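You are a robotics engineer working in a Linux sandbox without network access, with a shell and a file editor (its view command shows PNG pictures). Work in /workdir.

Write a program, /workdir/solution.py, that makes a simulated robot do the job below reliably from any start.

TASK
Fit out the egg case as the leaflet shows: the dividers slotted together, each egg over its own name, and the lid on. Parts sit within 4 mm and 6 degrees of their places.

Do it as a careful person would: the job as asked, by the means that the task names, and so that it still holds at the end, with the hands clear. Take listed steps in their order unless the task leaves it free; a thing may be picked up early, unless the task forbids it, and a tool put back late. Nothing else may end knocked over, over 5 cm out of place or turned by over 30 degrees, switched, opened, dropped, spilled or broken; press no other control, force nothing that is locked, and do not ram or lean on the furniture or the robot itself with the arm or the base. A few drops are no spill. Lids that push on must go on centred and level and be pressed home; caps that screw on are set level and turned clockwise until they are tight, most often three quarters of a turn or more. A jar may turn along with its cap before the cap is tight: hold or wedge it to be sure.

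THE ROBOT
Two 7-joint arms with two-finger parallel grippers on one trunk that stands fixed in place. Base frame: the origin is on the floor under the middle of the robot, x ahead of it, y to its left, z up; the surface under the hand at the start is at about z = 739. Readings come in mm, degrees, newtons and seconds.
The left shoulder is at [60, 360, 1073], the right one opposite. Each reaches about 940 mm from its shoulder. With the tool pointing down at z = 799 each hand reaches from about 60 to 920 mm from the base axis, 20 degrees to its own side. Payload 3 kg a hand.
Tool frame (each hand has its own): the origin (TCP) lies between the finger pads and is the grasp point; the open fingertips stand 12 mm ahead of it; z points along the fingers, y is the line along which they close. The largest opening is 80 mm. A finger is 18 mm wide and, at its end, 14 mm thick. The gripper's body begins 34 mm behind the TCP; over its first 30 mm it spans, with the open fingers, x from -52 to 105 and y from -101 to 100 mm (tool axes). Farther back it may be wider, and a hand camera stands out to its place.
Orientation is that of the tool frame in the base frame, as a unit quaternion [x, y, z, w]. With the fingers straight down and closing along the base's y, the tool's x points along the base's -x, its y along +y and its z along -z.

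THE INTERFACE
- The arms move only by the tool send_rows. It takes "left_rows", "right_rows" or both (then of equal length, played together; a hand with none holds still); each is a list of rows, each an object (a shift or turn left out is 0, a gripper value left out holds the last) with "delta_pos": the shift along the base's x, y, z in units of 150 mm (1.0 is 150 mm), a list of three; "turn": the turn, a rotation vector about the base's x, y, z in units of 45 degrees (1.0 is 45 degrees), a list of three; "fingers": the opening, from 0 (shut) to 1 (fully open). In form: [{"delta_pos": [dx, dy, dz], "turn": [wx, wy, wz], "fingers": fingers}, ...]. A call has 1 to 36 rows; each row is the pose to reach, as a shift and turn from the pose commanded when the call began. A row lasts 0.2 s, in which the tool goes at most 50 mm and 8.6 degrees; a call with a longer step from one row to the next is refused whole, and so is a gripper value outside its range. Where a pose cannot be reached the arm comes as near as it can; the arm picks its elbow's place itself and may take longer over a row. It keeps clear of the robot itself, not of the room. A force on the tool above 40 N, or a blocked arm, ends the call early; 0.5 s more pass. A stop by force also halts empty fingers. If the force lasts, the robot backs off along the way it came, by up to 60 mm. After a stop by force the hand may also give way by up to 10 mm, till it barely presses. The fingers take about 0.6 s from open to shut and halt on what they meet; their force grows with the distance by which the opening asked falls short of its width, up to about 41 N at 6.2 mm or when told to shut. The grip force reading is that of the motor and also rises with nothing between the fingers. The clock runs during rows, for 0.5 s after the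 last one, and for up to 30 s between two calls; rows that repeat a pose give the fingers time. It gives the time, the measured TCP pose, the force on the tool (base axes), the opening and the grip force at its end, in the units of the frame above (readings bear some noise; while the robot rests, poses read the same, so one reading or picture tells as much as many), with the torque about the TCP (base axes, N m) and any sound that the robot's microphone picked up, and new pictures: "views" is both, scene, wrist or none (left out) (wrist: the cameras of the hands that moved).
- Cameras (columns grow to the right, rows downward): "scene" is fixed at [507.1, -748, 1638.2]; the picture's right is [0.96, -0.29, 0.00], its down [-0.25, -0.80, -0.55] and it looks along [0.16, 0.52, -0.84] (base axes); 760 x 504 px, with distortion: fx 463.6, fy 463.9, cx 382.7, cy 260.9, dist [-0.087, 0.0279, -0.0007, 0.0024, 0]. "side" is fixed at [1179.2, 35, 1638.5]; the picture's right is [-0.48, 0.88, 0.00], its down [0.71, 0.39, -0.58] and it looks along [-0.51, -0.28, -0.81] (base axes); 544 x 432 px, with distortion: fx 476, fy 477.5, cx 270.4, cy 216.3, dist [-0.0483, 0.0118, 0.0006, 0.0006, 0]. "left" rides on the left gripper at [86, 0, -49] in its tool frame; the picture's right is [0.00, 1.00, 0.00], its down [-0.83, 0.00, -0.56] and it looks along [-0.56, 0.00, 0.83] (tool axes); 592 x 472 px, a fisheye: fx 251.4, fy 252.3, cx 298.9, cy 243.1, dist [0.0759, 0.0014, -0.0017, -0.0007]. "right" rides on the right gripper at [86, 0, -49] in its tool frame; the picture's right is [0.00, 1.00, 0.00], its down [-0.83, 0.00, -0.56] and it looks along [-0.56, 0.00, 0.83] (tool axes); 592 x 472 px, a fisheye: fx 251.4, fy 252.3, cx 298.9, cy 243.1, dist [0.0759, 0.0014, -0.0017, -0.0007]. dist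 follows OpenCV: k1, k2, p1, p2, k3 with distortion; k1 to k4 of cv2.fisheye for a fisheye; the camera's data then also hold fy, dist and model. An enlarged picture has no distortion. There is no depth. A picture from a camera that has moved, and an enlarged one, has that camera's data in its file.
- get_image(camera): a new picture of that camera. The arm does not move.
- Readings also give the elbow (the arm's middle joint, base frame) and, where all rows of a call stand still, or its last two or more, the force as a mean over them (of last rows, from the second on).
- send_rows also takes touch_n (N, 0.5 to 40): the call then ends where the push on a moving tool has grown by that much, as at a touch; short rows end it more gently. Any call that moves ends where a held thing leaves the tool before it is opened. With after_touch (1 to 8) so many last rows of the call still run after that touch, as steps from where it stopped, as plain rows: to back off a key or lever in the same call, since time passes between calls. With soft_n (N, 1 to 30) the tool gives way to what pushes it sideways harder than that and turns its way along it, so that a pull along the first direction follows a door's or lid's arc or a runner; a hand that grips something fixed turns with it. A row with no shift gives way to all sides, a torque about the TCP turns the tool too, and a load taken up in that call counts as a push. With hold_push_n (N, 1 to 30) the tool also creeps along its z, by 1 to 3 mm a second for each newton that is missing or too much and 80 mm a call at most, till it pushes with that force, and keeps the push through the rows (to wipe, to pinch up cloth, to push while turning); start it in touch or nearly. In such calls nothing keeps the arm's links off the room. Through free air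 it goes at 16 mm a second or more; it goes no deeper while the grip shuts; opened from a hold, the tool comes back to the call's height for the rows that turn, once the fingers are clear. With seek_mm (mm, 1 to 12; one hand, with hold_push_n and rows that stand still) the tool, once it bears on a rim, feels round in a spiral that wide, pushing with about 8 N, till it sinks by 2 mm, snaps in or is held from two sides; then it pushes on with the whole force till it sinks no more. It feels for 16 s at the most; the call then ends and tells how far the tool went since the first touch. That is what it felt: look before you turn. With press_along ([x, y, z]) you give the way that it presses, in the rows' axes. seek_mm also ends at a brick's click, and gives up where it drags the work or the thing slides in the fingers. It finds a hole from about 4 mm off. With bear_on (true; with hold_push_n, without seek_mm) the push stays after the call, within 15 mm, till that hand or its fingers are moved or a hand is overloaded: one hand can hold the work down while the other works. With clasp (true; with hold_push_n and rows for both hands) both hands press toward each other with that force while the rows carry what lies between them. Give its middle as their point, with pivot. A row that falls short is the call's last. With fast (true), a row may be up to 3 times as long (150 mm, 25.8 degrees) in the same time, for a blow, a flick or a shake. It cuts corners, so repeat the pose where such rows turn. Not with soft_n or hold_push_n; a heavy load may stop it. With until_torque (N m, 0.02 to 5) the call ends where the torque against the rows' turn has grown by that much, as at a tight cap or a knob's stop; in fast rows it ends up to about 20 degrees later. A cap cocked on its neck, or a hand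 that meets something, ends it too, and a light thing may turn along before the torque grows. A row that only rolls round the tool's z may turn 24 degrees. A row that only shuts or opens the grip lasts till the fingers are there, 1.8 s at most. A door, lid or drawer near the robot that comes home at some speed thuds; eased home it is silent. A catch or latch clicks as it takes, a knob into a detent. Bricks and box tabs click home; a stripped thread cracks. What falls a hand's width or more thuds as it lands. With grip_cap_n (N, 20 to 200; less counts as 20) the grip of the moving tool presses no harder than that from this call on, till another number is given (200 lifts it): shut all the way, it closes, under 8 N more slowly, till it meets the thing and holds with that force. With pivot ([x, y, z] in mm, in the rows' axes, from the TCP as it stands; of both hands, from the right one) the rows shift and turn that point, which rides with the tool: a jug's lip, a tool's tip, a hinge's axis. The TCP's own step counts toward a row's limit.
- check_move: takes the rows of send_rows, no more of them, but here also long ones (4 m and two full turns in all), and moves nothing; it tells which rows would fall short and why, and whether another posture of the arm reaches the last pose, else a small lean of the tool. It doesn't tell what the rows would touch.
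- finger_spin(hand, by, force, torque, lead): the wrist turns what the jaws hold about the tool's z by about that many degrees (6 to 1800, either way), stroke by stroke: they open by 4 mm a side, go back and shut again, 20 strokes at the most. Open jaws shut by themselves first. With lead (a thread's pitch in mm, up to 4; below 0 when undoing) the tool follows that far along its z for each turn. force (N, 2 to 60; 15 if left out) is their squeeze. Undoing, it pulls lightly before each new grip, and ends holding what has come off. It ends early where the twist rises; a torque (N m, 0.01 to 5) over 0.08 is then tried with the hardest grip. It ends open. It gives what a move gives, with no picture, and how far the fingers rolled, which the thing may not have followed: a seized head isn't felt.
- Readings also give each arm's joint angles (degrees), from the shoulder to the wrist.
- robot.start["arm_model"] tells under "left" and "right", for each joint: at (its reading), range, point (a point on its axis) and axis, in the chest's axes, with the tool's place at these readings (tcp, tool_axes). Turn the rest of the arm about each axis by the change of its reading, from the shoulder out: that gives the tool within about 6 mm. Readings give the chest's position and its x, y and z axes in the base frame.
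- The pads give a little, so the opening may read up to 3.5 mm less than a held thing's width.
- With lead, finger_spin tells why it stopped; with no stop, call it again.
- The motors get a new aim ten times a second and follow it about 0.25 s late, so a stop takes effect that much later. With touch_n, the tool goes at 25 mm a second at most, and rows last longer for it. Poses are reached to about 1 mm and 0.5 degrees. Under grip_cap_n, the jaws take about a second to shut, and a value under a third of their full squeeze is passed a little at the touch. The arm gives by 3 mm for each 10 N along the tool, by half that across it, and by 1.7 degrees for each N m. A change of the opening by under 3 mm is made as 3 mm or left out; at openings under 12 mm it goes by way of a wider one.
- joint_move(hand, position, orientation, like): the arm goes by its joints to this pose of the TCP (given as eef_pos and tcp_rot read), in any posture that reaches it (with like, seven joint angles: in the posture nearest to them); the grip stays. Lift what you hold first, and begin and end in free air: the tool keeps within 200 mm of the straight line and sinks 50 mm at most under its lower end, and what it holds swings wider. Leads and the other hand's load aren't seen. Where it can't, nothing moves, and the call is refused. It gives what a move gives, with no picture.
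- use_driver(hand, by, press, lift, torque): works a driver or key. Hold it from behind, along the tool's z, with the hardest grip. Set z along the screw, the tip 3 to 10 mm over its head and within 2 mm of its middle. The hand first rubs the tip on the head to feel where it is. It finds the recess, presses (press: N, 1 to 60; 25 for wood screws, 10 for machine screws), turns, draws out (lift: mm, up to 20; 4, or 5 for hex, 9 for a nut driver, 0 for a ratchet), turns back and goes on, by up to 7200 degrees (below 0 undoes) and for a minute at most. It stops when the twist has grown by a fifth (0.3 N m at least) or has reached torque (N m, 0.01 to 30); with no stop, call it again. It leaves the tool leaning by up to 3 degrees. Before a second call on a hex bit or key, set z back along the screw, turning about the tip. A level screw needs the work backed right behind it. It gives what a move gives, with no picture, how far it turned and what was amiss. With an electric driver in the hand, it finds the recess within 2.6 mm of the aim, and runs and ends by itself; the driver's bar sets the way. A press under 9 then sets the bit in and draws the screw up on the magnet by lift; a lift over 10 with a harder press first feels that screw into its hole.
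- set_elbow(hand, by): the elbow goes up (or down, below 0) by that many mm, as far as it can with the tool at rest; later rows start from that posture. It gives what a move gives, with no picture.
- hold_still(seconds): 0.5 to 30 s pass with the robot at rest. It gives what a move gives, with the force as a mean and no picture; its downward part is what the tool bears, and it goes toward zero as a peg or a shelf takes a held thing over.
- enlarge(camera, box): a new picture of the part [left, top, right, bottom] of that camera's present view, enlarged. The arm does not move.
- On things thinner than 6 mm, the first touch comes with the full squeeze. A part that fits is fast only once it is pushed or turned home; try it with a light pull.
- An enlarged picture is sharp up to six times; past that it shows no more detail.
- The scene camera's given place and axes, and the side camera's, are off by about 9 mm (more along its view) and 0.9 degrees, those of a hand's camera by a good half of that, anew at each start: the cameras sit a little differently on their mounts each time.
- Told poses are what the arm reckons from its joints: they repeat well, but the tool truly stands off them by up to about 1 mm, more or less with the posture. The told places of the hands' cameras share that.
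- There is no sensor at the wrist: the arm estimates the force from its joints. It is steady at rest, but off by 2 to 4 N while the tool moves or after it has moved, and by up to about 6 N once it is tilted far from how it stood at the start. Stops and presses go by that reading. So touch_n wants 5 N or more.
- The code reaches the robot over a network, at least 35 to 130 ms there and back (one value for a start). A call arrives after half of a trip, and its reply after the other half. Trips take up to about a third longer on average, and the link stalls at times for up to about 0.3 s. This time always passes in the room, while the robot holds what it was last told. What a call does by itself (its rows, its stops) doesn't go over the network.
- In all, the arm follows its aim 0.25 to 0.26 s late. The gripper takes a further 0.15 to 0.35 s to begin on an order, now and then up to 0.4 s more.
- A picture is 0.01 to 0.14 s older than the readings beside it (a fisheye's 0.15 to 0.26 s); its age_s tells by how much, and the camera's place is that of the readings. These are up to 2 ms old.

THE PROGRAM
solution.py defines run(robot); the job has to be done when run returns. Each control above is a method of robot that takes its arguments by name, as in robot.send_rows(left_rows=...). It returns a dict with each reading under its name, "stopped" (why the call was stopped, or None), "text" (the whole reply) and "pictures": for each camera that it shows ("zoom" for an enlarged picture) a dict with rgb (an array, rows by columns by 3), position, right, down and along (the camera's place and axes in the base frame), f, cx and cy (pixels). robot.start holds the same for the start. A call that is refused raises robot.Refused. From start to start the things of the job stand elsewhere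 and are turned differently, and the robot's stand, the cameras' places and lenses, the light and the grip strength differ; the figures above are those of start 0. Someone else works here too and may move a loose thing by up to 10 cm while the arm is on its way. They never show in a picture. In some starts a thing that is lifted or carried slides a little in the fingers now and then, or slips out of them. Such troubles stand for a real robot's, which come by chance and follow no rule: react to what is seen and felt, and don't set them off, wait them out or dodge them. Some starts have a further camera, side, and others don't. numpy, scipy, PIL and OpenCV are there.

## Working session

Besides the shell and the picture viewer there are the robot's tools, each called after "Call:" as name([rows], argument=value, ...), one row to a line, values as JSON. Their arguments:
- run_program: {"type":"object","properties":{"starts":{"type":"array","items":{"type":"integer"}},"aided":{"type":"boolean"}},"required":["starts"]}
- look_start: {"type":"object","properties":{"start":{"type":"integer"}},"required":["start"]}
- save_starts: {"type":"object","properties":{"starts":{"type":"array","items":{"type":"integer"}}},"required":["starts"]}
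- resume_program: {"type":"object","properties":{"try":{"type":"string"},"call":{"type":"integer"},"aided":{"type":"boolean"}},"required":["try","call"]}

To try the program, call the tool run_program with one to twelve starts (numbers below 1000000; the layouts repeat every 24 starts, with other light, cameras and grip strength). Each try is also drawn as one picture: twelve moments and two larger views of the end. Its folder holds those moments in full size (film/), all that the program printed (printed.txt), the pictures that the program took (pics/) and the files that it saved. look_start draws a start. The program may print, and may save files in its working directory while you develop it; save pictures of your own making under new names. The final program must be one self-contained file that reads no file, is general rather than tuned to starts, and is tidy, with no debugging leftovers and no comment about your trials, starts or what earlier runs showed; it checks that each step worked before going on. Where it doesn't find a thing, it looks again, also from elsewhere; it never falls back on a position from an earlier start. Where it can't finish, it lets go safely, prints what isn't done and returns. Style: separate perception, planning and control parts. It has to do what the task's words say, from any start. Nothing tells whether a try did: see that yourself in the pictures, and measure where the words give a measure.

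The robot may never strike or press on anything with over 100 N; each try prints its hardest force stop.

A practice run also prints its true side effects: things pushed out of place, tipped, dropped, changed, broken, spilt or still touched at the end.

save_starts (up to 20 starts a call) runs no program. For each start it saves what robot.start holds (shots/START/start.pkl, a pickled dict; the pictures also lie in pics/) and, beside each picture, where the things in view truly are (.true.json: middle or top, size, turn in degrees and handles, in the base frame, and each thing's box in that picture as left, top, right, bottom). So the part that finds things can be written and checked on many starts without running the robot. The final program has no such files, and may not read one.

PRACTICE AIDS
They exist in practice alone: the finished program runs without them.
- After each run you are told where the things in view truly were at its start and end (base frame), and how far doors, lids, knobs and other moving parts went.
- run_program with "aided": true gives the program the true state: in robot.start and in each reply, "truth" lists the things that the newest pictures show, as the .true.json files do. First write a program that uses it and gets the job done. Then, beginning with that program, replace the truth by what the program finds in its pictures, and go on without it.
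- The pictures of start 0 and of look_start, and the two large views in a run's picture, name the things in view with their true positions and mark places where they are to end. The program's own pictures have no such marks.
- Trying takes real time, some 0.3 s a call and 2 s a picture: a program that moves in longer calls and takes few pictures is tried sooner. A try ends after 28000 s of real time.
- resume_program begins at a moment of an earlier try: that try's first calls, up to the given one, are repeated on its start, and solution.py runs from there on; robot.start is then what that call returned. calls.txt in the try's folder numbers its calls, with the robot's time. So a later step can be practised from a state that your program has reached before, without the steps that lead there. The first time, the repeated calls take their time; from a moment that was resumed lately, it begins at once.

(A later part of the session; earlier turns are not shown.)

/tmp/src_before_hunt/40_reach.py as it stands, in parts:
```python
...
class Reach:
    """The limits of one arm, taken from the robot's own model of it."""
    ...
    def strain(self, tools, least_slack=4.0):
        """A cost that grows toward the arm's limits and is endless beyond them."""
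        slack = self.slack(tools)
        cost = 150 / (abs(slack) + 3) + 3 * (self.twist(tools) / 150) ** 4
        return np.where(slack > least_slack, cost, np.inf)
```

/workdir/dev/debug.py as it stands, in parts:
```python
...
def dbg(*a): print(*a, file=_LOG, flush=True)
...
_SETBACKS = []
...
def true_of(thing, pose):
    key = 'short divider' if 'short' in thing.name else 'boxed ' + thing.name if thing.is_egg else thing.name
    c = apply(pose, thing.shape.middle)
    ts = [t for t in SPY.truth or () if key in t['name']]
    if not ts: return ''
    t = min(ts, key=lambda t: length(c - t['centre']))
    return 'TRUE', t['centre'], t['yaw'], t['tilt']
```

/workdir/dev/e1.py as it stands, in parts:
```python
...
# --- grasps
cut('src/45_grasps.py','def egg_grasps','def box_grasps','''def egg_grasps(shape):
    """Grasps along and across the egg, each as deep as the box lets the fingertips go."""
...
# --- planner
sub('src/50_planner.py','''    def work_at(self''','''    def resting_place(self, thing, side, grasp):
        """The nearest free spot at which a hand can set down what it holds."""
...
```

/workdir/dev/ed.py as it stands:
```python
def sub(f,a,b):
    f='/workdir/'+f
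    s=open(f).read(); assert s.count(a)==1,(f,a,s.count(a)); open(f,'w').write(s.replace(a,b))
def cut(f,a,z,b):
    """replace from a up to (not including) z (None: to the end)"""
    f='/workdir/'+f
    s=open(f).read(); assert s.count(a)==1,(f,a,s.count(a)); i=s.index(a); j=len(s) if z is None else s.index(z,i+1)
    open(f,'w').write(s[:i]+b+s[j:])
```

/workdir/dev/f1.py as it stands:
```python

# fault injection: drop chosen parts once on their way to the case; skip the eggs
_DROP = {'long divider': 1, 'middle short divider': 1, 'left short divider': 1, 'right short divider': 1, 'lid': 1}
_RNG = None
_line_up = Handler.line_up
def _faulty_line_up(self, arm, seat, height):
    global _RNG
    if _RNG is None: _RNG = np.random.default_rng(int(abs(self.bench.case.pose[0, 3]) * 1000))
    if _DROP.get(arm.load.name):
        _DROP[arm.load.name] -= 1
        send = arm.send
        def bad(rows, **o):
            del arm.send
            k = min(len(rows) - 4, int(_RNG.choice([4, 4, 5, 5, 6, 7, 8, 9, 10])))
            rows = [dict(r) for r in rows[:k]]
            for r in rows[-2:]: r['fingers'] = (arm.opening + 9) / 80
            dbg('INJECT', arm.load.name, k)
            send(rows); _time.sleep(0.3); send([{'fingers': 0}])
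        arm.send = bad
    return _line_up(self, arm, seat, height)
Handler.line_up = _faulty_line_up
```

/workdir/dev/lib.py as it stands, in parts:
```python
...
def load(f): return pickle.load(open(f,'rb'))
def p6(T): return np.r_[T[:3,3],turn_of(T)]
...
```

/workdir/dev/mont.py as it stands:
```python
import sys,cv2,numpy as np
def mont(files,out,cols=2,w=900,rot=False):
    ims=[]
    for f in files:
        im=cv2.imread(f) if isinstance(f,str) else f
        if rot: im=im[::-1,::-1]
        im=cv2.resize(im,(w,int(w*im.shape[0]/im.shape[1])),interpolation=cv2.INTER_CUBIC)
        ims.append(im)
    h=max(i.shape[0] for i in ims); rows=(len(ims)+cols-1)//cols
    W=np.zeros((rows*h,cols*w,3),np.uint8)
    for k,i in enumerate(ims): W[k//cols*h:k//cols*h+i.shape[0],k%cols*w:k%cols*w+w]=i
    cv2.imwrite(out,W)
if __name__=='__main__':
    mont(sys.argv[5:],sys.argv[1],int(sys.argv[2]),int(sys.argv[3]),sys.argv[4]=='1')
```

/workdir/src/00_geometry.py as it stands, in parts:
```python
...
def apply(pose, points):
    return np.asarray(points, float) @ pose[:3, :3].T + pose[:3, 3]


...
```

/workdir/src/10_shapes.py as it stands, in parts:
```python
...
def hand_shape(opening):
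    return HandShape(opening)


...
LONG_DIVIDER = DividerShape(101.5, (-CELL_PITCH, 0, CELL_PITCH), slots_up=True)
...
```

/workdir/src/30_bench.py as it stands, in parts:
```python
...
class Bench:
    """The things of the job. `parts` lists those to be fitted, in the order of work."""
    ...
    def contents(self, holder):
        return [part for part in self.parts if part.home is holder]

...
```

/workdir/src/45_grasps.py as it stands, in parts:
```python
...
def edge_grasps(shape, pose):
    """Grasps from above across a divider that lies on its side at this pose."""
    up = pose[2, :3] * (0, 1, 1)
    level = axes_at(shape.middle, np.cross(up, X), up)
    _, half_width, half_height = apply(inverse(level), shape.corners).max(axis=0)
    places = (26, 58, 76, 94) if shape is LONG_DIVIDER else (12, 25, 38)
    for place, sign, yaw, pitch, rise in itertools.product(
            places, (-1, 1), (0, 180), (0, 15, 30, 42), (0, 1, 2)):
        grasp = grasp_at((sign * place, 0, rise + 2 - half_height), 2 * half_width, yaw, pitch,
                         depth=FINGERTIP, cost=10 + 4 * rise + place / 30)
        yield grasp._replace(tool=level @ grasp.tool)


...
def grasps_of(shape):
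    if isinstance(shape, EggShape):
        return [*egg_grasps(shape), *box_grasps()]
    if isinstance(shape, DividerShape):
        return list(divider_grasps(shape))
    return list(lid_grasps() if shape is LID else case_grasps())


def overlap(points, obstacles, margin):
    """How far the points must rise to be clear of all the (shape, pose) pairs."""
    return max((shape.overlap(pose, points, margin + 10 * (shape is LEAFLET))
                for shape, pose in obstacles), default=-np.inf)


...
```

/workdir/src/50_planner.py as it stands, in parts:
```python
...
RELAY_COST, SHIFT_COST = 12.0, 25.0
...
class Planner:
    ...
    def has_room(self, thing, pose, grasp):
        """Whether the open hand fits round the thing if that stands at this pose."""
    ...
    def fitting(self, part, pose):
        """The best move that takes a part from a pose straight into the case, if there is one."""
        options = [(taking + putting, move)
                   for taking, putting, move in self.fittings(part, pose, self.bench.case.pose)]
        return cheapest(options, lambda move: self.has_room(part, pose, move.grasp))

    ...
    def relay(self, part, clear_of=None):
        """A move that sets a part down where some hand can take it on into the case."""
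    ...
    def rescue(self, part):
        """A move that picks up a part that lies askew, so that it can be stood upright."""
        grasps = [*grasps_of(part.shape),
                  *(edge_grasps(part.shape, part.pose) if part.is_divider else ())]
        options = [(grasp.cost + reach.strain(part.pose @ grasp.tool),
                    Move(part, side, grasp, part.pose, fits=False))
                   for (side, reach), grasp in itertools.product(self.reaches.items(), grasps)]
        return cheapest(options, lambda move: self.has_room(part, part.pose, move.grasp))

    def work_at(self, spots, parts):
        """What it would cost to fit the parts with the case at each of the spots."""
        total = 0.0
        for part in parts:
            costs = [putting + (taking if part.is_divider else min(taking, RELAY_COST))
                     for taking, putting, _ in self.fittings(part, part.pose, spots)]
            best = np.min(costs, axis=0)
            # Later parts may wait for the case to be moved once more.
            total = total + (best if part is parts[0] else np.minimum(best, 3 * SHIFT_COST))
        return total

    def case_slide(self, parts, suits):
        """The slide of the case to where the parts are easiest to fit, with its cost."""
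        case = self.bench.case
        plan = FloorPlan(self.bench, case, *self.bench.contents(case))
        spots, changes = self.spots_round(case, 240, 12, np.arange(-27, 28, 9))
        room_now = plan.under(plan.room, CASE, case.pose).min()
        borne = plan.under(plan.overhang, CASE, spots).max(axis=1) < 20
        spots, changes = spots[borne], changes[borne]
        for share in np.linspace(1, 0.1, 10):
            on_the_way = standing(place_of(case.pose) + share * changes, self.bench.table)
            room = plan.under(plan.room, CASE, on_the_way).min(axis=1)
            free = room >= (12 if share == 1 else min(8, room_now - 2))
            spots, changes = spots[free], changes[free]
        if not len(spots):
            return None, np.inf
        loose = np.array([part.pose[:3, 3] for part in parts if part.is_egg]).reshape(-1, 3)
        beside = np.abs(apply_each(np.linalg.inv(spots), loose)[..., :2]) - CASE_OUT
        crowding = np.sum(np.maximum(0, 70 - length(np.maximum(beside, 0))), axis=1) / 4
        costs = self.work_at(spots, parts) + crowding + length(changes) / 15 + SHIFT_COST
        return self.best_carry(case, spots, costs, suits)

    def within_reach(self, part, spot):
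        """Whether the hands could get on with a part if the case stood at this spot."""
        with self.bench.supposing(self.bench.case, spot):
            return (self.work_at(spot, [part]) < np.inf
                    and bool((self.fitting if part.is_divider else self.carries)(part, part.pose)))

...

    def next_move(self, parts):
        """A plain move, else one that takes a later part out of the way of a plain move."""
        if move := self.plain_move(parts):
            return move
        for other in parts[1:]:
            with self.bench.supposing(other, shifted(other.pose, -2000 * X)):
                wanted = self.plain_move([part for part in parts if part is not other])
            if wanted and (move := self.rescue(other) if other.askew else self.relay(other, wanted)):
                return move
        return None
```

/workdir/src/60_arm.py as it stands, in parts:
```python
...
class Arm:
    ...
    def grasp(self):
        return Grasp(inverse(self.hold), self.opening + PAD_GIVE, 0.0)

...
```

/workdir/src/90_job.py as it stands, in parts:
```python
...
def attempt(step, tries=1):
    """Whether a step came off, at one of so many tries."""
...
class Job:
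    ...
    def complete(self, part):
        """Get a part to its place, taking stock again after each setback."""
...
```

```bash
cd /workdir/dev && cat > st.py <<'E'
from lib import *
def steps(run):
    out=[]
    with open(f'/workdir/runs/{run}/steps.pkl','rb') as f:
        while True:
            try: out.append(pickle.load(f))
            except EOFError: return out
def restore(st):
    b=Bench(); b.table,b.outline=st['table'],st['outline']; by={t.name:t for t in b.things}
    for n,(pose,home,tint) in st['things'].items(): by[n].pose,by[n].home,by[n].tint=pose,by.get(home),tint
    for n,f in st.get('flags',{}).items(): by[n].lost,by[n].askew=f
    start=load('/workdir/shots/0/start.pkl')
    return b,Planner(b,{s:Reach(start,s) for s in ('left','right')})
E
cat > t34.py <<'E'
from st import *
b,P=restore(steps('019_start18')[-1][1]); part=b.dividers[3]
print(p6(part.pose),p6(b.case.pose),p6(b.rack.pose),b.table)
for g in edge_grasps(part.shape,part.pose):
    tool=part.pose@g.tool
    hand=apply(tool,hand_shape(round(g.width+8)).wireframe)
    ov=[round(overlap(hand,[(t.shape,t.pose)],1.5),1) for t in (b.case,b.rack)]
    if max(ov)<9: print(apply(tool,12*Z),tool[:3,2],ov,round(hand[:,2].min()-b.table,1),P.has_room(part,part.pose,g),[float(r.strain(tool).round()) for r in P.reaches.values()])
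E
python3 t34.py
```

```text
[ 652.9  -216.09  751.71   68.29  -70.91  -71.38] [691.67 -51.1  749.75   0.     0.   -89.45] [ 724.   -297.53  749.2    -0.     -0.    -94.85] 749.4328488782484
[ 641.44 -203.58  751.78] [ 0.    0.01 -1.  ] [np.float64(-1.0), np.float64(6.9)] 2.3 False [inf, inf]
[ 641.44 -203.59  752.78] [ 0.    0.01 -1.  ] [np.float64(-2.0), np.float64(5.9)] 3.3 False [inf, inf]
[ 641.44 -203.6   753.78] [ 0.    0.01 -1.  ] [np.float64(-3.0), np.float64(4.9)] 4.3 False [inf, inf]
[ 641.5  -202.09  752.19] [ 0.01  0.26 -0.96] [np.float64(-19.0), np.float64(8.0)] 1.3 False [inf, inf]
[ 641.5  -202.09  753.19] [ 0.01  0.26 -0.96] [np.float64(-20.0), np.float64(7.0)] 2.3 False [inf, inf]
[ 641.5  -202.1   754.19] [ 0.01  0.26 -0.96] [np.float64(-21.0), np.float64(6.0)] 3.3 False [inf, inf]
[ 641.55 -201.    753.3 ] [ 0.02  0.5  -0.86] [np.float64(-32.8), np.float64(8.2)] 1.1 False [inf, inf]
[ 641.55 -201.    754.3 ] [ 0.02  0.5  -0.86] [np.float64(-33.8), np.float64(7.2)] 2.1 False [inf, inf]
[ 641.55 -201.01  755.3 ] [ 0.02  0.5  -0.86] [np.float64(-34.8), np.float64(6.2)] 3.1 False [inf, inf]
[ 641.56 -200.62  754.49] [ 0.03  0.67 -0.74] [np.float64(-57.3), np.float64(7.9)] 1.3 False [inf, inf]
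[ 641.56 -200.63  755.49] [ 0.03  0.67 -0.74] [np.float64(-58.3), np.float64(6.9)] 2.3 False [inf, inf]
[ 641.56 -200.63  756.49] [ 0.03  0.67 -0.74] [np.float64(-59.3), np.float64(5.9)] 3.3 False [inf, inf]
[ 641.44 -203.58  751.78] [ 0.    0.01 -1.  ] [np.float64(0.2), np.float64(6.9)] 2.3 False [inf, 1.0]
[ 641.44 -203.59  752.78] [ 0.    0.01 -1.  ] [np.float64(-0.8), np.float64(5.9)] 3.3 False [inf, 1.0]
[ 641.44 -203.6   753.78] [ 0.    0.01 -1.  ] [np.float64(-1.8), np.float64(4.9)] 4.3 False [inf, 1.0]
[ 640.4  -227.56  751.64] [ 0.    0.01 -1.  ] [np.float64(-0.8), np.float64(7.1)] 2.2 False [inf, inf]
[ 640.4  -227.57  752.64] [ 0.    0.01 -1.  ] [np.float64(-1.8), np.float64(6.1)] 3.2 False [inf, inf]
[ 640.4  -227.57  753.64] [ 0.    0.01 -1.  ] [np.float64(-2.8), np.float64(5.1)] 4.2 False [inf, inf]
[ 640.46 -226.07  752.05] [ 0.01  0.26 -0.96] [np.float64(-20.3), np.float64(8.1)] 1.2 False [inf, inf]
[ 640.46 -226.07  753.05] [ 0.01  0.26 -0.96] [np.float64(-21.3), np.float64(7.1)] 2.2 False [inf, inf]
[ 640.46 -226.08  754.05] [ 0.01  0.26 -0.96] [np.float64(-22.3), np.float64(6.1)] 3.2 False [inf, inf]
[ 640.51 -224.97  753.16] [ 0.02  0.5  -0.86] [np.float64(-46.8), np.float64(8.3)] 0.9 False [inf, inf]
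[ 640.51 -224.98  754.16] [ 0.02  0.5  -0.86] [np.float64(-47.8), np.float64(7.3)] 1.9 False [inf, inf]
[ 640.51 -224.99  755.16] [ 0.02  0.5  -0.86] [np.float64(-48.8), np.float64(6.3)] 2.9 False [inf, inf]
[ 640.52 -224.6   754.35] [ 0.03  0.67 -0.74] [np.float64(-inf), np.float64(8.1)] 1.2 False [inf, inf]
[ 640.52 -224.6   755.35] [ 0.03  0.67 -0.74] [np.float64(-inf), np.float64(7.1)] 2.2 False [inf, inf]
[ 640.52 -224.61  756.35] [ 0.03  0.67 -0.74] [np.float64(-inf), np.float64(6.1)] 3.2 False [inf, inf]
[ 640.4  -227.56  751.64] [ 0.    0.01 -1.  ] [np.float64(-inf), np.float64(7.1)] 2.2 False [inf, 1.0]
[ 640.4  -227.57  752.64] [ 0.    0.01 -1.  ] [np.float64(-inf), np.float64(6.1)] 3.2 False [inf, 1.0]
[ 640.4  -227.57  753.64] [ 0.    0.01 -1.  ] [np.float64(-inf), np.float64(5.1)] 4.2 False [inf, 1.0]
[ 642.   -190.6   751.86] [ 0.    0.01 -1.  ] [np.float64(-1.1), np.float64(6.9)] 2.4 False [inf, inf]
[ 642.   -190.6   752.86] [ 0.    0.01 -1.  ] [np.float64(-2.1), np.float64(5.9)] 3.4 False [inf, inf]
[ 642.   -190.61  753.86] [ 0.    0.01 -1.  ] [np.float64(-3.1), np.float64(4.9)] 4.4 False [inf, inf]
[ 642.06 -189.1   752.27] [ 0.01  0.26 -0.96] [np.float64(-19.1), np.float64(7.9)] 1.4 False [inf, inf]
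[ 642.06 -189.11  753.27] [ 0.01  0.26 -0.96] [np.float64(-20.1), np.float64(6.9)] 2.4 False [inf, inf]
[ 642.06 -189.11  754.27] [ 0.01  0.26 -0.96] [np.float64(-21.1), np.float64(5.9)] 3.4 False [inf, inf]
[ 642.11 -188.01  753.37] [ 0.02  0.5  -0.86] [np.float64(-32.8), np.float64(7.6)] 1.2 False [inf, inf]
[ 642.11 -188.02  754.37] [ 0.02  0.5  -0.86] [np.float64(-33.8), np.float64(6.6)] 2.2 False [inf, inf]
[ 642.11 -188.02  755.37] [ 0.02  0.5  -0.86] [np.float64(-34.8), np.float64(5.6)] 3.2 False [inf, inf]
[ 642.13 -187.63  754.56] [ 0.03  0.67 -0.74] [np.float64(-46.6), np.float64(7.8)] 1.4 False [inf, inf]
[ 642.13 -187.64  755.56] [ 0.03  0.67 -0.74] [np.float64(-47.6), np.float64(6.8)] 2.4 False [inf, inf]
[ 642.13 -187.64  756.56] [ 0.03  0.67 -0.74] [np.float64(-48.6), np.float64(5.8)] 3.4 False [inf, inf]
[ 642.   -190.6   751.86] [ 0.    0.01 -1.  ] [np.float64(0.2), np.float64(6.9)] 2.4 False [inf, 1.0]
[ 642.   -190.6   752.86] [ 0.    0.01 -1.  ] [np.float64(-0.8), np.float64(5.9)] 3.4 False [inf, 1.0]
[ 642.   -190.61  753.86] [ 0.    0.01 -1.  ] [np.float64(-1.8), np.float64(4.9)] 4.4 False [inf, 1.0]
[ 639.83 -240.55  751.57] [ 0.    0.01 -1.  ] [np.float64(-0.8), np.float64(8.0)] 2.1 False [inf, inf]
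[ 639.83 -240.56  752.57] [ 0.    0.01 -1.  ] [np.float64(-1.8), np.float64(7.0)] 3.1 False [inf, inf]
[ 639.83 -240.56  753.57] [ 0.    0.01 -1.  ] [np.float64(-2.8), np.float64(6.0)] 4.1 False [inf, inf]
[ 639.9  -239.06  753.98] [ 0.01  0.26 -0.96] [np.float64(-25.6), np.float64(8.2)] 3.1 False [inf, 4.0]
[ 639.83 -240.55  751.57] [ 0.    0.01 -1.  ] [-inf, np.float64(8.0)] 2.1 False [inf, 1.0]
[ 639.83 -240.56  752.57] [ 0.    0.01 -1.  ] [-inf, np.float64(7.0)] 3.1 False [inf, 1.0]
[ 639.83 -240.56  753.57] [ 0.    0.01 -1.  ] [-inf, np.float64(6.0)] 4.1 False [inf, 1.0]
[ 639.77 -242.06  753.96] [-0.01 -0.25 -0.97] [np.float64(-inf), np.float64(8.6)] 3.1 False [inf, 1.0]
[ 642.56 -177.62  752.93] [ 0.    0.01 -1.  ] [np.float64(8.2), np.float64(-40.1)] 3.5 False [15.0, inf]
[ 642.56 -177.62  753.93] [ 0.    0.01 -1.  ] [np.float64(7.2), np.float64(-41.1)] 4.5 False [15.0, inf]
[ 642.63 -176.11  752.34] [ 0.01  0.26 -0.96] [np.float64(-19.2), np.float64(-23.7)] 1.5 True [inf, inf]
[ 642.63 -176.12  753.34] [ 0.01  0.26 -0.96] [np.float64(-20.2), np.float64(-24.7)] 2.5 True [inf, inf]
[ 642.63 -176.12  754.34] [ 0.01  0.26 -0.96] [np.float64(-21.2), np.float64(-25.7)] 3.5 True [inf, inf]
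[ 642.67 -175.02  753.45] [ 0.02  0.5  -0.86] [np.float64(-32.9), np.float64(-10.2)] 1.2 True [inf, inf]
[ 642.67 -175.03  754.45] [ 0.02  0.5  -0.86] [np.float64(-33.9), np.float64(-11.2)] 2.2 True [inf, inf]
[ 642.67 -175.03  755.45] [ 0.02  0.5  -0.86] [np.float64(-34.9), np.float64(-12.2)] 3.2 True [inf, inf]
[ 642.69 -174.64  754.64] [ 0.03  0.67 -0.74] [np.float64(-40.0), np.float64(-0.9)] 1.5 True [inf, inf]
[ 642.69 -174.65  755.64] [ 0.03  0.67 -0.74] [np.float64(-41.0), np.float64(-1.9)] 2.5 True [inf, inf]
[ 642.69 -174.66  756.64] [ 0.03  0.67 -0.74] [np.float64(-42.0), np.float64(-2.9)] 3.5 True [inf, inf]
[ 642.56 -177.62  752.93] [ 0.    0.01 -1.  ] [np.float64(8.2), np.float64(-40.1)] 3.5 False [inf, 1.0]
[ 642.56 -177.62  753.93] [ 0.    0.01 -1.  ] [np.float64(7.2), np.float64(-41.1)] 4.5 False [inf, 1.0]
```

```bash
cd /workdir/dev && python3 - <<'E'
from ed import *
sub('src/45_grasps.py',"(0, 180), (0, 15, 30, 42), (0, 1, 2)):","(0, 180), (-15, -8, 0, 15, 30, 42), (0, 1, 2)):")
sub('src/50_planner.py',"""            costs = [putting + (taking if part.is_divider else min(taking, RELAY_COST))
""","""            detour = np.inf if part.home is self.bench.rack else RELAY_COST
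            costs = [putting + min(taking, detour)
""")
sub('src/50_planner.py',"""            free = room >= (12 if share == 1 else min(8, room_now - 2))""","""            free = room >= (12 if share == 1 else np.clip(room_now - 2, 1, 8))""")
cut('src/50_planner.py',"""            return (self.work_at(spot, [part]) < np.inf""","    def next_move",'''            if self.work_at(spot, [part]) == np.inf:
                return False
            if part.home is self.bench.rack:  # a divider on the table may fall over
                return bool(self.fitting(part, part.pose))
            return bool(self.rescue(part))

    def plain_move(self, parts):
        """A move of the first of the parts, or of the case, that gets that part on."""
        part, case = parts[0], self.bench.case
        if part.askew and (move := self.rescue(part)):
            return move
        suits = functools.partial(self.within_reach, part)
        staying = self.work_at(case.pose, parts) if suits(case.pose) else np.inf
        if staying == np.inf or not self.bench.contents(case):
            move, cost = self.case_slide(parts, suits)
            if cost < staying or staying == np.inf:
                return move
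        return self.fitting(part, part.pose) or self.relay(part)

''')
sub('src/50_planner.py','''        """A move that picks up a part that lies askew, so that it can be stood upright."""
        grasps = [*grasps_of(part.shape),
                  *(edge_grasps(part.shape, part.pose) if part.is_divider else ())]
''','''        """A move that just picks a part up, however it lies."""
        grasps = grasps_of(part.shape)
        if part.is_divider and part.askew:
            grasps = [*grasps, *edge_grasps(part.shape, part.pose)]
''')
E
sed -i 's/\brescue\b/pickup/g' ../src/50_planner.py
cat > t34.py <<'E'
from st import *
import time
b,P=restore(steps(sys.argv[1])[int(sys.argv[2])][1]); parts=[p for p in b.parts if p.home is not b.case]
t=time.time(); m=P.next_move(parts); print(m and (m.thing.name,m.side,p6(m.grasp.tool),p6(m.goal)),time.time()-t)
t=time.time(); m,c=P.case_slide(parts,functools.partial(P.within_reach,parts[0])); print(m and (m.thing.name,m.side,p6(m.grasp.tool),p6(m.goal)),c,time.time()-t)
E
python3 t34.py 019_start18 -1
cat > f3.py <<'E'

_DROP.pop('lid')
def _div_run(self):
    attempt(self.scout.survey)
    for p in self.bench.parts[:4]:
        _SETBACKS.clear()
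        try: ok = self.complete(p)
        except _Abort: ok = False
        dbg('== move RESULT', p.name, ok)
        if not ok:
            print('FAILED', p.name); dbg('hunt FAILED', true_of(p, p.pose))
            if p.shape is LONG_DIVIDER: break
            self.bench.parts.remove(p); attempt(self.clear_hands)
    attempt(self.clear_hands)
Job.run = _div_run
def abort(setback):
    _SETBACKS.append(str(setback))
    if len(_SETBACKS) >= 6 or sum('no hand' in s or 'not found' in s for s in _SETBACKS) >= 2: _SETBACKS.clear(); raise _Abort
    return ''
def print(*a, _p=print, **k):
    if k or 'slipped' not in str(a[0]): _p(*a, **k)
E
cd ..; ./build.sh dev/debug.py dev/f1.py dev/f3.py
```

```text
('right short divider', 'right', array([-37.16,  11.99,  12.01,  89.91,  -6.28,  -6.29]), array([ 652.9 , -216.09,  751.71,   68.29,  -70.91,  -71.38])) 0.08928942680358887
('case', 'right', array([   0. ,  -54.5,   53. , -180. ,    0. ,    0. ]), array([679.67, -15.1 , 749.43,   0.  ,   0.  , -89.45])) 270.32800446433896 4.942312955856323
2388 solution.py
```

Call:
run_program(starts=[96,97,98,99,100,101,102,103], aided=true)

```text
start 96: the program ran to its end; ended at 642 s after 379 calls; force stops 0; side effects: none; picture: runs/022_start96/film.png
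truly, at the start (base frame, mm): egg case middle [763.0, -199.0, 762.0], turned -118.0 degrees; long divider middle [626.0, -509.0, 754.0], turned -108.0 degrees; short divider middle [512.0, -473.0, 754.0], turned -108.0 degrees; short divider middle [550.0, -485.0, 754.0], turned -108.0 degrees; short divider middle [588.0, -497.0, 754.0], turned -108.0 degrees; boxed thrush egg middle [758.0, -32.0, 750.0], turned -99.0 degrees; boxed dove egg middle [859.0, -45.0, 751.0], turned -113.0 degrees; boxed plover egg middle [691.0, 60.0, 755.0], turned -90.0 degrees; boxed rook egg middle [795.0, 46.0, 754.0], turned -97.0 degrees; boxed kestrel egg middle [874.0, 54.0, 754.0], turned -109.0 degrees; boxed grebe egg middle [667.0, -51.0, 753.0], turned -110.0 degrees; boxed nightjar egg middle [811.0, 133.0, 752.0], turned -84.0 degrees; boxed starling egg middle [693.0, 154.0, 751.0], turned -116.0 degrees; glazed lid middle [749.0, -464.0, 751.0], turned -101.0 degrees; divider rack middle [569.0, -491.0, 743.0], turned -108.0 degrees
truly, at the end (base frame, mm): egg case middle [765.0, -196.0, 762.0], turned -118.0 degrees; long divider middle [765.0, -196.0, 754.0], turned -118.0 degrees; short divider middle [740.0, -242.0, 754.0], turned 152.0 degrees; short divider middle [789.0, -150.0, 754.0], turned -28.0 degrees; short divider middle [765.0, -196.0, 754.0], turned 152.0 degrees; boxed thrush egg middle [758.0, -32.0, 750.0], turned -99.0 degrees; boxed dove egg middle [859.0, -45.0, 751.0], turned -113.0 degrees; boxed plover egg middle [691.0, 60.0, 755.0], turned -90.0 degrees; boxed rook egg middle [795.0, 46.0, 754.0], turned -97.0 degrees; boxed kestrel egg middle [874.0, 54.0, 754.0], turned -109.0 degrees; boxed grebe egg middle [667.0, -51.0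, 753.0], turned -110.0 degrees; boxed nightjar egg middle [811.0, 133.0, 752.0], turned -84.0 degrees; boxed starling egg middle [693.0, 154.0, 751.0], turned -116.0 degrees; glazed lid middle [749.0, -464.0, 751.0], turned -101.0 degrees; divider rack middle [569.0, -491.0, 743.0], turned -108.0 degrees

start 97: the program ran to its end; ended at 738 s after 407 calls; force stops 0; side effects: none; picture: runs/022_start97/film.png
truly, at the start (base frame, mm): egg case middle [809.0, 87.0, 764.0], turned -75.0 degrees; long divider middle [781.0, -186.0, 756.0], turned -78.0 degrees; short divider middle [663.0, -211.0, 756.0], turned -78.0 degrees; short divider middle [702.0, -203.0, 756.0], turned -78.0 degrees; short divider middle [741.0, -194.0, 756.0], turned -78.0 degrees; boxed thrush egg middle [680.0, 151.0, 752.0], turned -75.0 degrees; boxed dove egg middle [899.0, 257.0, 753.0], turned -86.0 degrees; boxed plover egg middle [576.0, 350.0, 757.0], turned -77.0 degrees; boxed rook egg middle [763.0, 237.0, 756.0], turned -75.0 degrees; boxed kestrel egg middle [798.0, 336.0, 755.0], turned -90.0 degrees; boxed grebe egg middle [614.0, 263.0, 755.0], turned -67.0 degrees; boxed nightjar egg middle [726.0, 482.0, 754.0], turned -70.0 degrees; boxed starling egg middle [564.0, 424.0, 753.0], turned -100.0 degrees; glazed lid middle [911.0, -212.0, 753.0], turned -90.0 degrees; divider rack middle [722.0, -198.0, 745.0], turned -78.0 degrees
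truly, at the end (base frame, mm): egg case middle [724.0, 60.0, 764.0], turned -125.0 degrees; long divider middle [724.0, 59.0, 756.0], turned -125.0 degrees; short divider middle [694.0, 17.0, 756.0], turned -35.0 degrees; short divider middle [717.0, 61.0, 770.0], turned 98.0 degrees; short divider middle [724.0, 59.0, 756.0], turned -33.0 degrees; boxed thrush egg middle [680.0, 151.0, 752.0], turned -75.0 degrees; boxed dove egg middle [899.0, 257.0, 753.0], turned -86.0 degrees; boxed plover egg middle [576.0, 350.0, 757.0], turned -77.0 degrees; boxed rook egg middle [763.0, 237.0, 756.0], turned -75.0 degrees; boxed kestrel egg middle [798.0, 336.0, 755.0], turned -90.0 degrees; boxed grebe egg middle [614.0, 263.0, 755.0], turned -67.0 degrees; boxed nightjar egg middle [726.0, 482.0, 754.0], turned -70.0 degrees; boxed starling egg middle [564.0, 424.0, 753.0], turned -100.0 degrees; glazed lid middle [911.0, -212.0, 753.0], turned -90.0 degrees; divider rack middle [728.0, -197.0, 745.0], turned -77.0 degrees
Setback: the middle short divider was not as it had been.
Setback: no hand can bring the left short divider to its place.
Setback: no hand can bring the left short divider to its place.
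FAILED left short divider

start 98: the program ran to its end; ended at 680 s after 379 calls; force stops 0; side effects: none; picture: runs/022_start98/film.png
truly, at the start (base frame, mm): egg case middle [803.0, 117.0, 759.0], turned -105.0 degrees; long divider middle [782.0, -238.0, 751.0], turned -88.0 degrees; short divider middle [662.0, -242.0, 751.0], turned -88.0 degrees; short divider middle [702.0, -241.0, 751.0], turned -88.0 degrees; short divider middle [742.0, -240.0, 751.0], turned -88.0 degrees; boxed thrush egg middle [709.0, 287.0, 746.0], turned -94.0 degrees; boxed dove egg middle [872.0, 307.0, 748.0], turned -119.0 degrees; boxed plover egg middle [592.0, 340.0, 751.0], turned -63.0 degrees; boxed rook egg middle [691.0, 355.0, 750.0], turned -82.0 degrees; boxed kestrel egg middle [794.0, 323.0, 750.0], turned -91.0 degrees; boxed grebe egg middle [612.0, 271.0, 750.0], turned -60.0 degrees; boxed nightjar egg middle [807.0, 479.0, 748.0], turned -86.0 degrees; boxed starling egg middle [577.0, 412.0, 748.0], turned -110.0 degrees; glazed lid middle [909.0, -212.0, 748.0], turned -92.0 degrees; divider rack middle [722.0, -240.0, 739.0], turned -88.0 degrees
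truly, at the end (base frame, mm): egg case middle [647.0, 73.0, 759.0], turned -87.0 degrees; long divider middle [647.0, 73.0, 751.0], turned -87.0 degrees; short divider middle [650.0, 20.0, 751.0], turned 3.0 degrees; short divider middle [644.0, 124.0, 751.0], turned 3.0 degrees; short divider middle [647.0, 73.0, 751.0], turned 3.0 degrees; boxed thrush egg middle [709.0, 287.0, 746.0], turned -94.0 degrees; boxed dove egg middle [872.0, 307.0, 748.0], turned -119.0 degrees; boxed plover egg middle [592.0, 340.0, 751.0], turned -63.0 degrees; boxed rook egg middle [691.0, 355.0, 750.0], turned -82.0 degrees; boxed kestrel egg middle [794.0, 323.0, 750.0], turned -91.0 degrees; boxed grebe egg middle [612.0, 271.0, 750.0], turned -60.0 degrees; boxed nightjar egg middle [807.0, 479.0, 748.0], turned -86.0 degrees; boxed starling egg middle [577.0, 412.0, 748.0], turned -110.0 degrees; glazed lid middle [909.0, -212.0, 748.0], turned -92.0 degrees; divider rack middle [722.0, -240.0, 739.0], turned -88.0 degrees

start 99: the program ran to its end; ended at 619 s after 349 calls; force stops 0; side effects: none; picture: runs/022_start99/film.png
truly, at the start (base frame, mm): egg case middle [756.0, -90.0, 778.0], turned -110.0 degrees; long divider middle [717.0, -393.0, 770.0], turned -102.0 degrees; short divider middle [600.0, -367.0, 770.0], turned -102.0 degrees; short divider middle [639.0, -375.0, 770.0], turned -102.0 degrees; short divider middle [678.0, -384.0, 770.0], turned -102.0 degrees; boxed thrush egg middle [736.0, 108.0, 766.0], turned -73.0 degrees; boxed dove egg middle [872.0, 121.0, 767.0], turned -82.0 degrees; boxed plover egg middle [651.0, 197.0, 770.0], turned -89.0 degrees; boxed rook egg middle [736.0, 189.0, 770.0], turned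 -91.0 degrees; boxed kestrel egg middle [850.0, 198.0, 769.0], turned -68.0 degrees; boxed grebe egg middle [635.0, 39.0, 769.0], turned -95.0 degrees; boxed nightjar egg middle [795.0, 274.0, 767.0], turned -85.0 degrees; boxed starling egg middle [627.0, 268.0, 767.0], turned -70.0 degrees; glazed lid middle [857.0, -415.0, 767.0], turned -94.0 degrees; divider rack middle [658.0, -380.0, 758.0], turned -102.0 degrees
truly, at the end (base frame, mm): egg case middle [757.0, -87.0, 778.0], turned -110.0 degrees; long divider middle [757.0, -87.0, 770.0], turned -110.0 degrees; short divider middle [740.0, -136.0, 770.0], turned 160.0 degrees; short divider middle [775.0, -38.0, 770.0], turned 160.0 degrees; short divider middle [758.0, -88.0, 770.0], turned 160.0 degrees; boxed thrush egg middle [736.0, 108.0, 766.0], turned -73.0 degrees; boxed dove egg middle [872.0, 121.0, 767.0], turned -82.0 degrees; boxed plover egg middle [651.0, 197.0, 770.0], turned -89.0 degrees; boxed rook egg middle [736.0, 189.0, 770.0], turned -91.0 degrees; boxed kestrel egg middle [850.0, 198.0, 769.0], turned -68.0 degrees; boxed grebe egg middle [635.0, 39.0, 769.0], turned -95.0 degrees; boxed nightjar egg middle [795.0, 274.0, 767.0], turned -85.0 degrees; boxed starling egg middle [627.0, 268.0, 767.0], turned -70.0 degrees; glazed lid middle [857.0, -415.0, 767.0], turned -94.0 degrees; divider rack middle [659.0, -380.0, 758.0], turned -102.0 degrees

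start 100: the simulator could not run this start; take another

start 101: the program ran to its end; ended at 807 s after 429 calls; force stops 0; side effects: none; picture: runs/022_start101/film.png
truly, at the start (base frame, mm): egg case middle [782.0, -35.0, 774.0], turned -66.0 degrees; long divider middle [748.0, -335.0, 766.0], turned -70.0 degrees; short divider middle [636.0, -377.0, 766.0], turned -70.0 degrees; short divider middle [673.0, -363.0, 766.0], turned -70.0 degrees; short divider middle [711.0, -349.0, 766.0], turned -70.0 degrees; boxed thrush egg middle [735.0, 142.0, 762.0], turned -90.0 degrees; boxed dove egg middle [810.0, 136.0, 763.0], turned -95.0 degrees; boxed plover egg middle [620.0, 256.0, 766.0], turned -91.0 degrees; boxed rook egg middle [719.0, 224.0, 766.0], turned -110.0 degrees; boxed kestrel egg middle [830.0, 261.0, 765.0], turned -56.0 degrees; boxed grebe egg middle [647.0, 144.0, 765.0], turned -89.0 degrees; boxed nightjar egg middle [824.0, 380.0, 763.0], turned -97.0 degrees; boxed starling egg middle [647.0, 374.0, 763.0], turned -69.0 degrees; glazed lid middle [910.0, -340.0, 763.0], turned -98.0 degrees; divider rack middle [692.0, -356.0, 754.0], turned -70.0 degrees
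truly, at the end (base frame, mm): egg case middle [639.0, -44.0, 774.0], turned -93.0 degrees; long divider middle [639.0, -44.0, 766.0], turned -93.0 degrees; short divider middle [636.0, -96.0, 766.0], turned 177.0 degrees; short divider middle [642.0, 7.0, 766.0], turned -3.0 degrees; short divider middle [639.0, -45.0, 766.0], turned -3.0 degrees; boxed thrush egg middle [735.0, 142.0, 762.0], turned -90.0 degrees; boxed dove egg middle [810.0, 136.0, 763.0], turned -95.0 degrees; boxed plover egg middle [620.0, 256.0, 766.0], turned -91.0 degrees; boxed rook egg middle [719.0, 224.0, 766.0], turned -110.0 degrees; boxed kestrel egg middle [830.0, 261.0, 765.0], turned -56.0 degrees; boxed grebe egg middle [647.0, 144.0, 765.0], turned -89.0 degrees; boxed nightjar egg middle [824.0, 380.0, 763.0], turned -97.0 degrees; boxed starling egg middle [647.0, 374.0, 763.0], turned -69.0 degrees; glazed lid middle [910.0, -340.0, 763.0], turned -98.0 degrees; divider rack middle [693.0, -355.0, 754.0], turned -70.0 degrees

start 102: the program ran to its end; ended at 907 s after 410 calls; force stops 0; side effects: eg cross0 on the floor; picture: runs/022_start102/film.png
truly, at the start (base frame, mm): egg case middle [726.0, 124.0, 758.0], turned -94.0 degrees; long divider middle [779.0, -125.0, 750.0], turned -66.0 degrees; short divider middle [669.0, -173.0, 750.0], turned -66.0 degrees; short divider middle [705.0, -157.0, 750.0], turned -66.0 degrees; short divider middle [742.0, -141.0, 750.0], turned -66.0 degrees; boxed thrush egg middle [702.0, 313.0, 746.0], turned -73.0 degrees; boxed dove egg middle [790.0, 339.0, 747.0], turned -101.0 degrees; boxed plover egg middle [599.0, 351.0, 751.0], turned -76.0 degrees; boxed rook egg middle [663.0,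 380.0, 750.0], turned -77.0 degrees; boxed kestrel egg middle [787.0, 423.0, 749.0], turned -37.0 degrees; boxed grebe egg middle [586.0, 267.0, 749.0], turned -55.0 degrees; boxed nightjar egg middle [647.0, 464.0, 748.0], turned -30.0 degrees; boxed starling egg middle [520.0, 464.0, 747.0], turned -72.0 degrees; glazed lid middle [927.0, -173.0, 747.0], turned -77.0 degrees; divider rack middle [724.0, -149.0, 739.0], turned -66.0 degrees
truly, at the end (base frame, mm): egg case middle [629.0, 90.0, 758.0], turned -77.0 degrees; long divider middle [629.0, 90.0, 750.0], turned -77.0 degrees; short divider middle [662.0, -128.0, -8.0], turned 90.0 degrees; short divider middle [617.0, 140.0, 750.0], turned -166.0 degrees; short divider middle [629.0, 90.0, 750.0], turned -166.0 degrees; boxed thrush egg middle [702.0, 313.0, 746.0], turned -73.0 degrees; boxed dove egg middle [790.0, 339.0, 747.0], turned -101.0 degrees; boxed plover egg middle [599.0, 351.0, 751.0], turned -76.0 degrees; boxed rook egg middle [663.0, 380.0, 750.0], turned -77.0 degrees; boxed kestrel egg middle [787.0, 423.0, 749.0], turned -37.0 degrees; boxed grebe egg middle [586.0, 267.0, 749.0], turned -55.0 degrees; boxed nightjar egg middle [647.0, 464.0, 748.0], turned -30.0 degrees; boxed starling egg middle [520.0, 464.0, 747.0], turned -72.0 degrees; glazed lid middle [927.0, -173.0, 747.0], turned -77.0 degrees
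Setback: no hand can bring the right short divider to its place.
Setback: no hand can bring the right short divider to its place.
FAILED right short divider

start 103: the program ran to its end; ended at 935 s after 472 calls; force stops 0; side effects: none; picture: runs/022_start103/film.png
truly, at the start (base frame, mm): egg case middle [770.0, 35.0, 769.0], turned -81.0 degrees; long divider middle [779.0, -229.0, 761.0], turned -96.0 degrees; short divider middle [659.0, -217.0, 761.0], turned -96.0 degrees; short divider middle [699.0, -221.0, 761.0], turned -96.0 degrees; short divider middle [739.0, -225.0, 761.0], turned -96.0 degrees; boxed thrush egg middle [641.0, 112.0, 756.0], turned -111.0 degrees; boxed dove egg middle [817.0, 196.0, 758.0], turned -69.0 degrees; boxed plover egg middle [644.0, 316.0, 761.0], turned -53.0 degrees; boxed rook egg middle [728.0, 223.0, 760.0], turned -64.0 degrees; boxed kestrel egg middle [811.0, 310.0, 760.0], turned -79.0 degrees; boxed grebe egg middle [621.0, 197.0, 759.0], turned -93.0 degrees; boxed nightjar egg middle [764.0, 448.0, 758.0], turned -61.0 degrees; boxed starling egg middle [637.0, 388.0, 757.0], turned -108.0 degrees; glazed lid middle [898.0, -213.0, 758.0], turned -80.0 degrees; divider rack middle [719.0, -223.0, 749.0], turned -96.0 degrees
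truly, at the end (base frame, mm): egg case middle [711.0, 13.0, 769.0], turned -108.0 degrees; long divider middle [711.0, 12.0, 761.0], turned -108.0 degrees; short divider middle [695.0, -38.0, 761.0], turned -18.0 degrees; short divider middle [728.0, 61.0, 761.0], turned -18.0 degrees; short divider middle [712.0, 12.0, 761.0], turned -18.0 degrees; boxed thrush egg middle [641.0, 112.0, 756.0], turned -111.0 degrees; boxed dove egg middle [817.0, 196.0, 758.0], turned -69.0 degrees; boxed plover egg middle [644.0, 316.0, 761.0], turned -53.0 degrees; boxed rook egg middle [728.0, 223.0, 760.0], turned -64.0 degrees; boxed kestrel egg middle [811.0, 310.0, 760.0], turned -79.0 degrees; boxed grebe egg middle [621.0, 197.0, 759.0], turned -93.0 degrees; boxed nightjar egg middle [764.0, 448.0, 758.0], turned -61.0 degrees; boxed starling egg middle [637.0, 388.0, 757.0], turned -108.0 degrees; glazed lid middle [898.0, -213.0, 758.0], turned -80.0 degrees; divider rack middle [723.0, -223.0, 749.0], turned -95.0 degrees
Setback: the middle short divider was not found after its fall.
```

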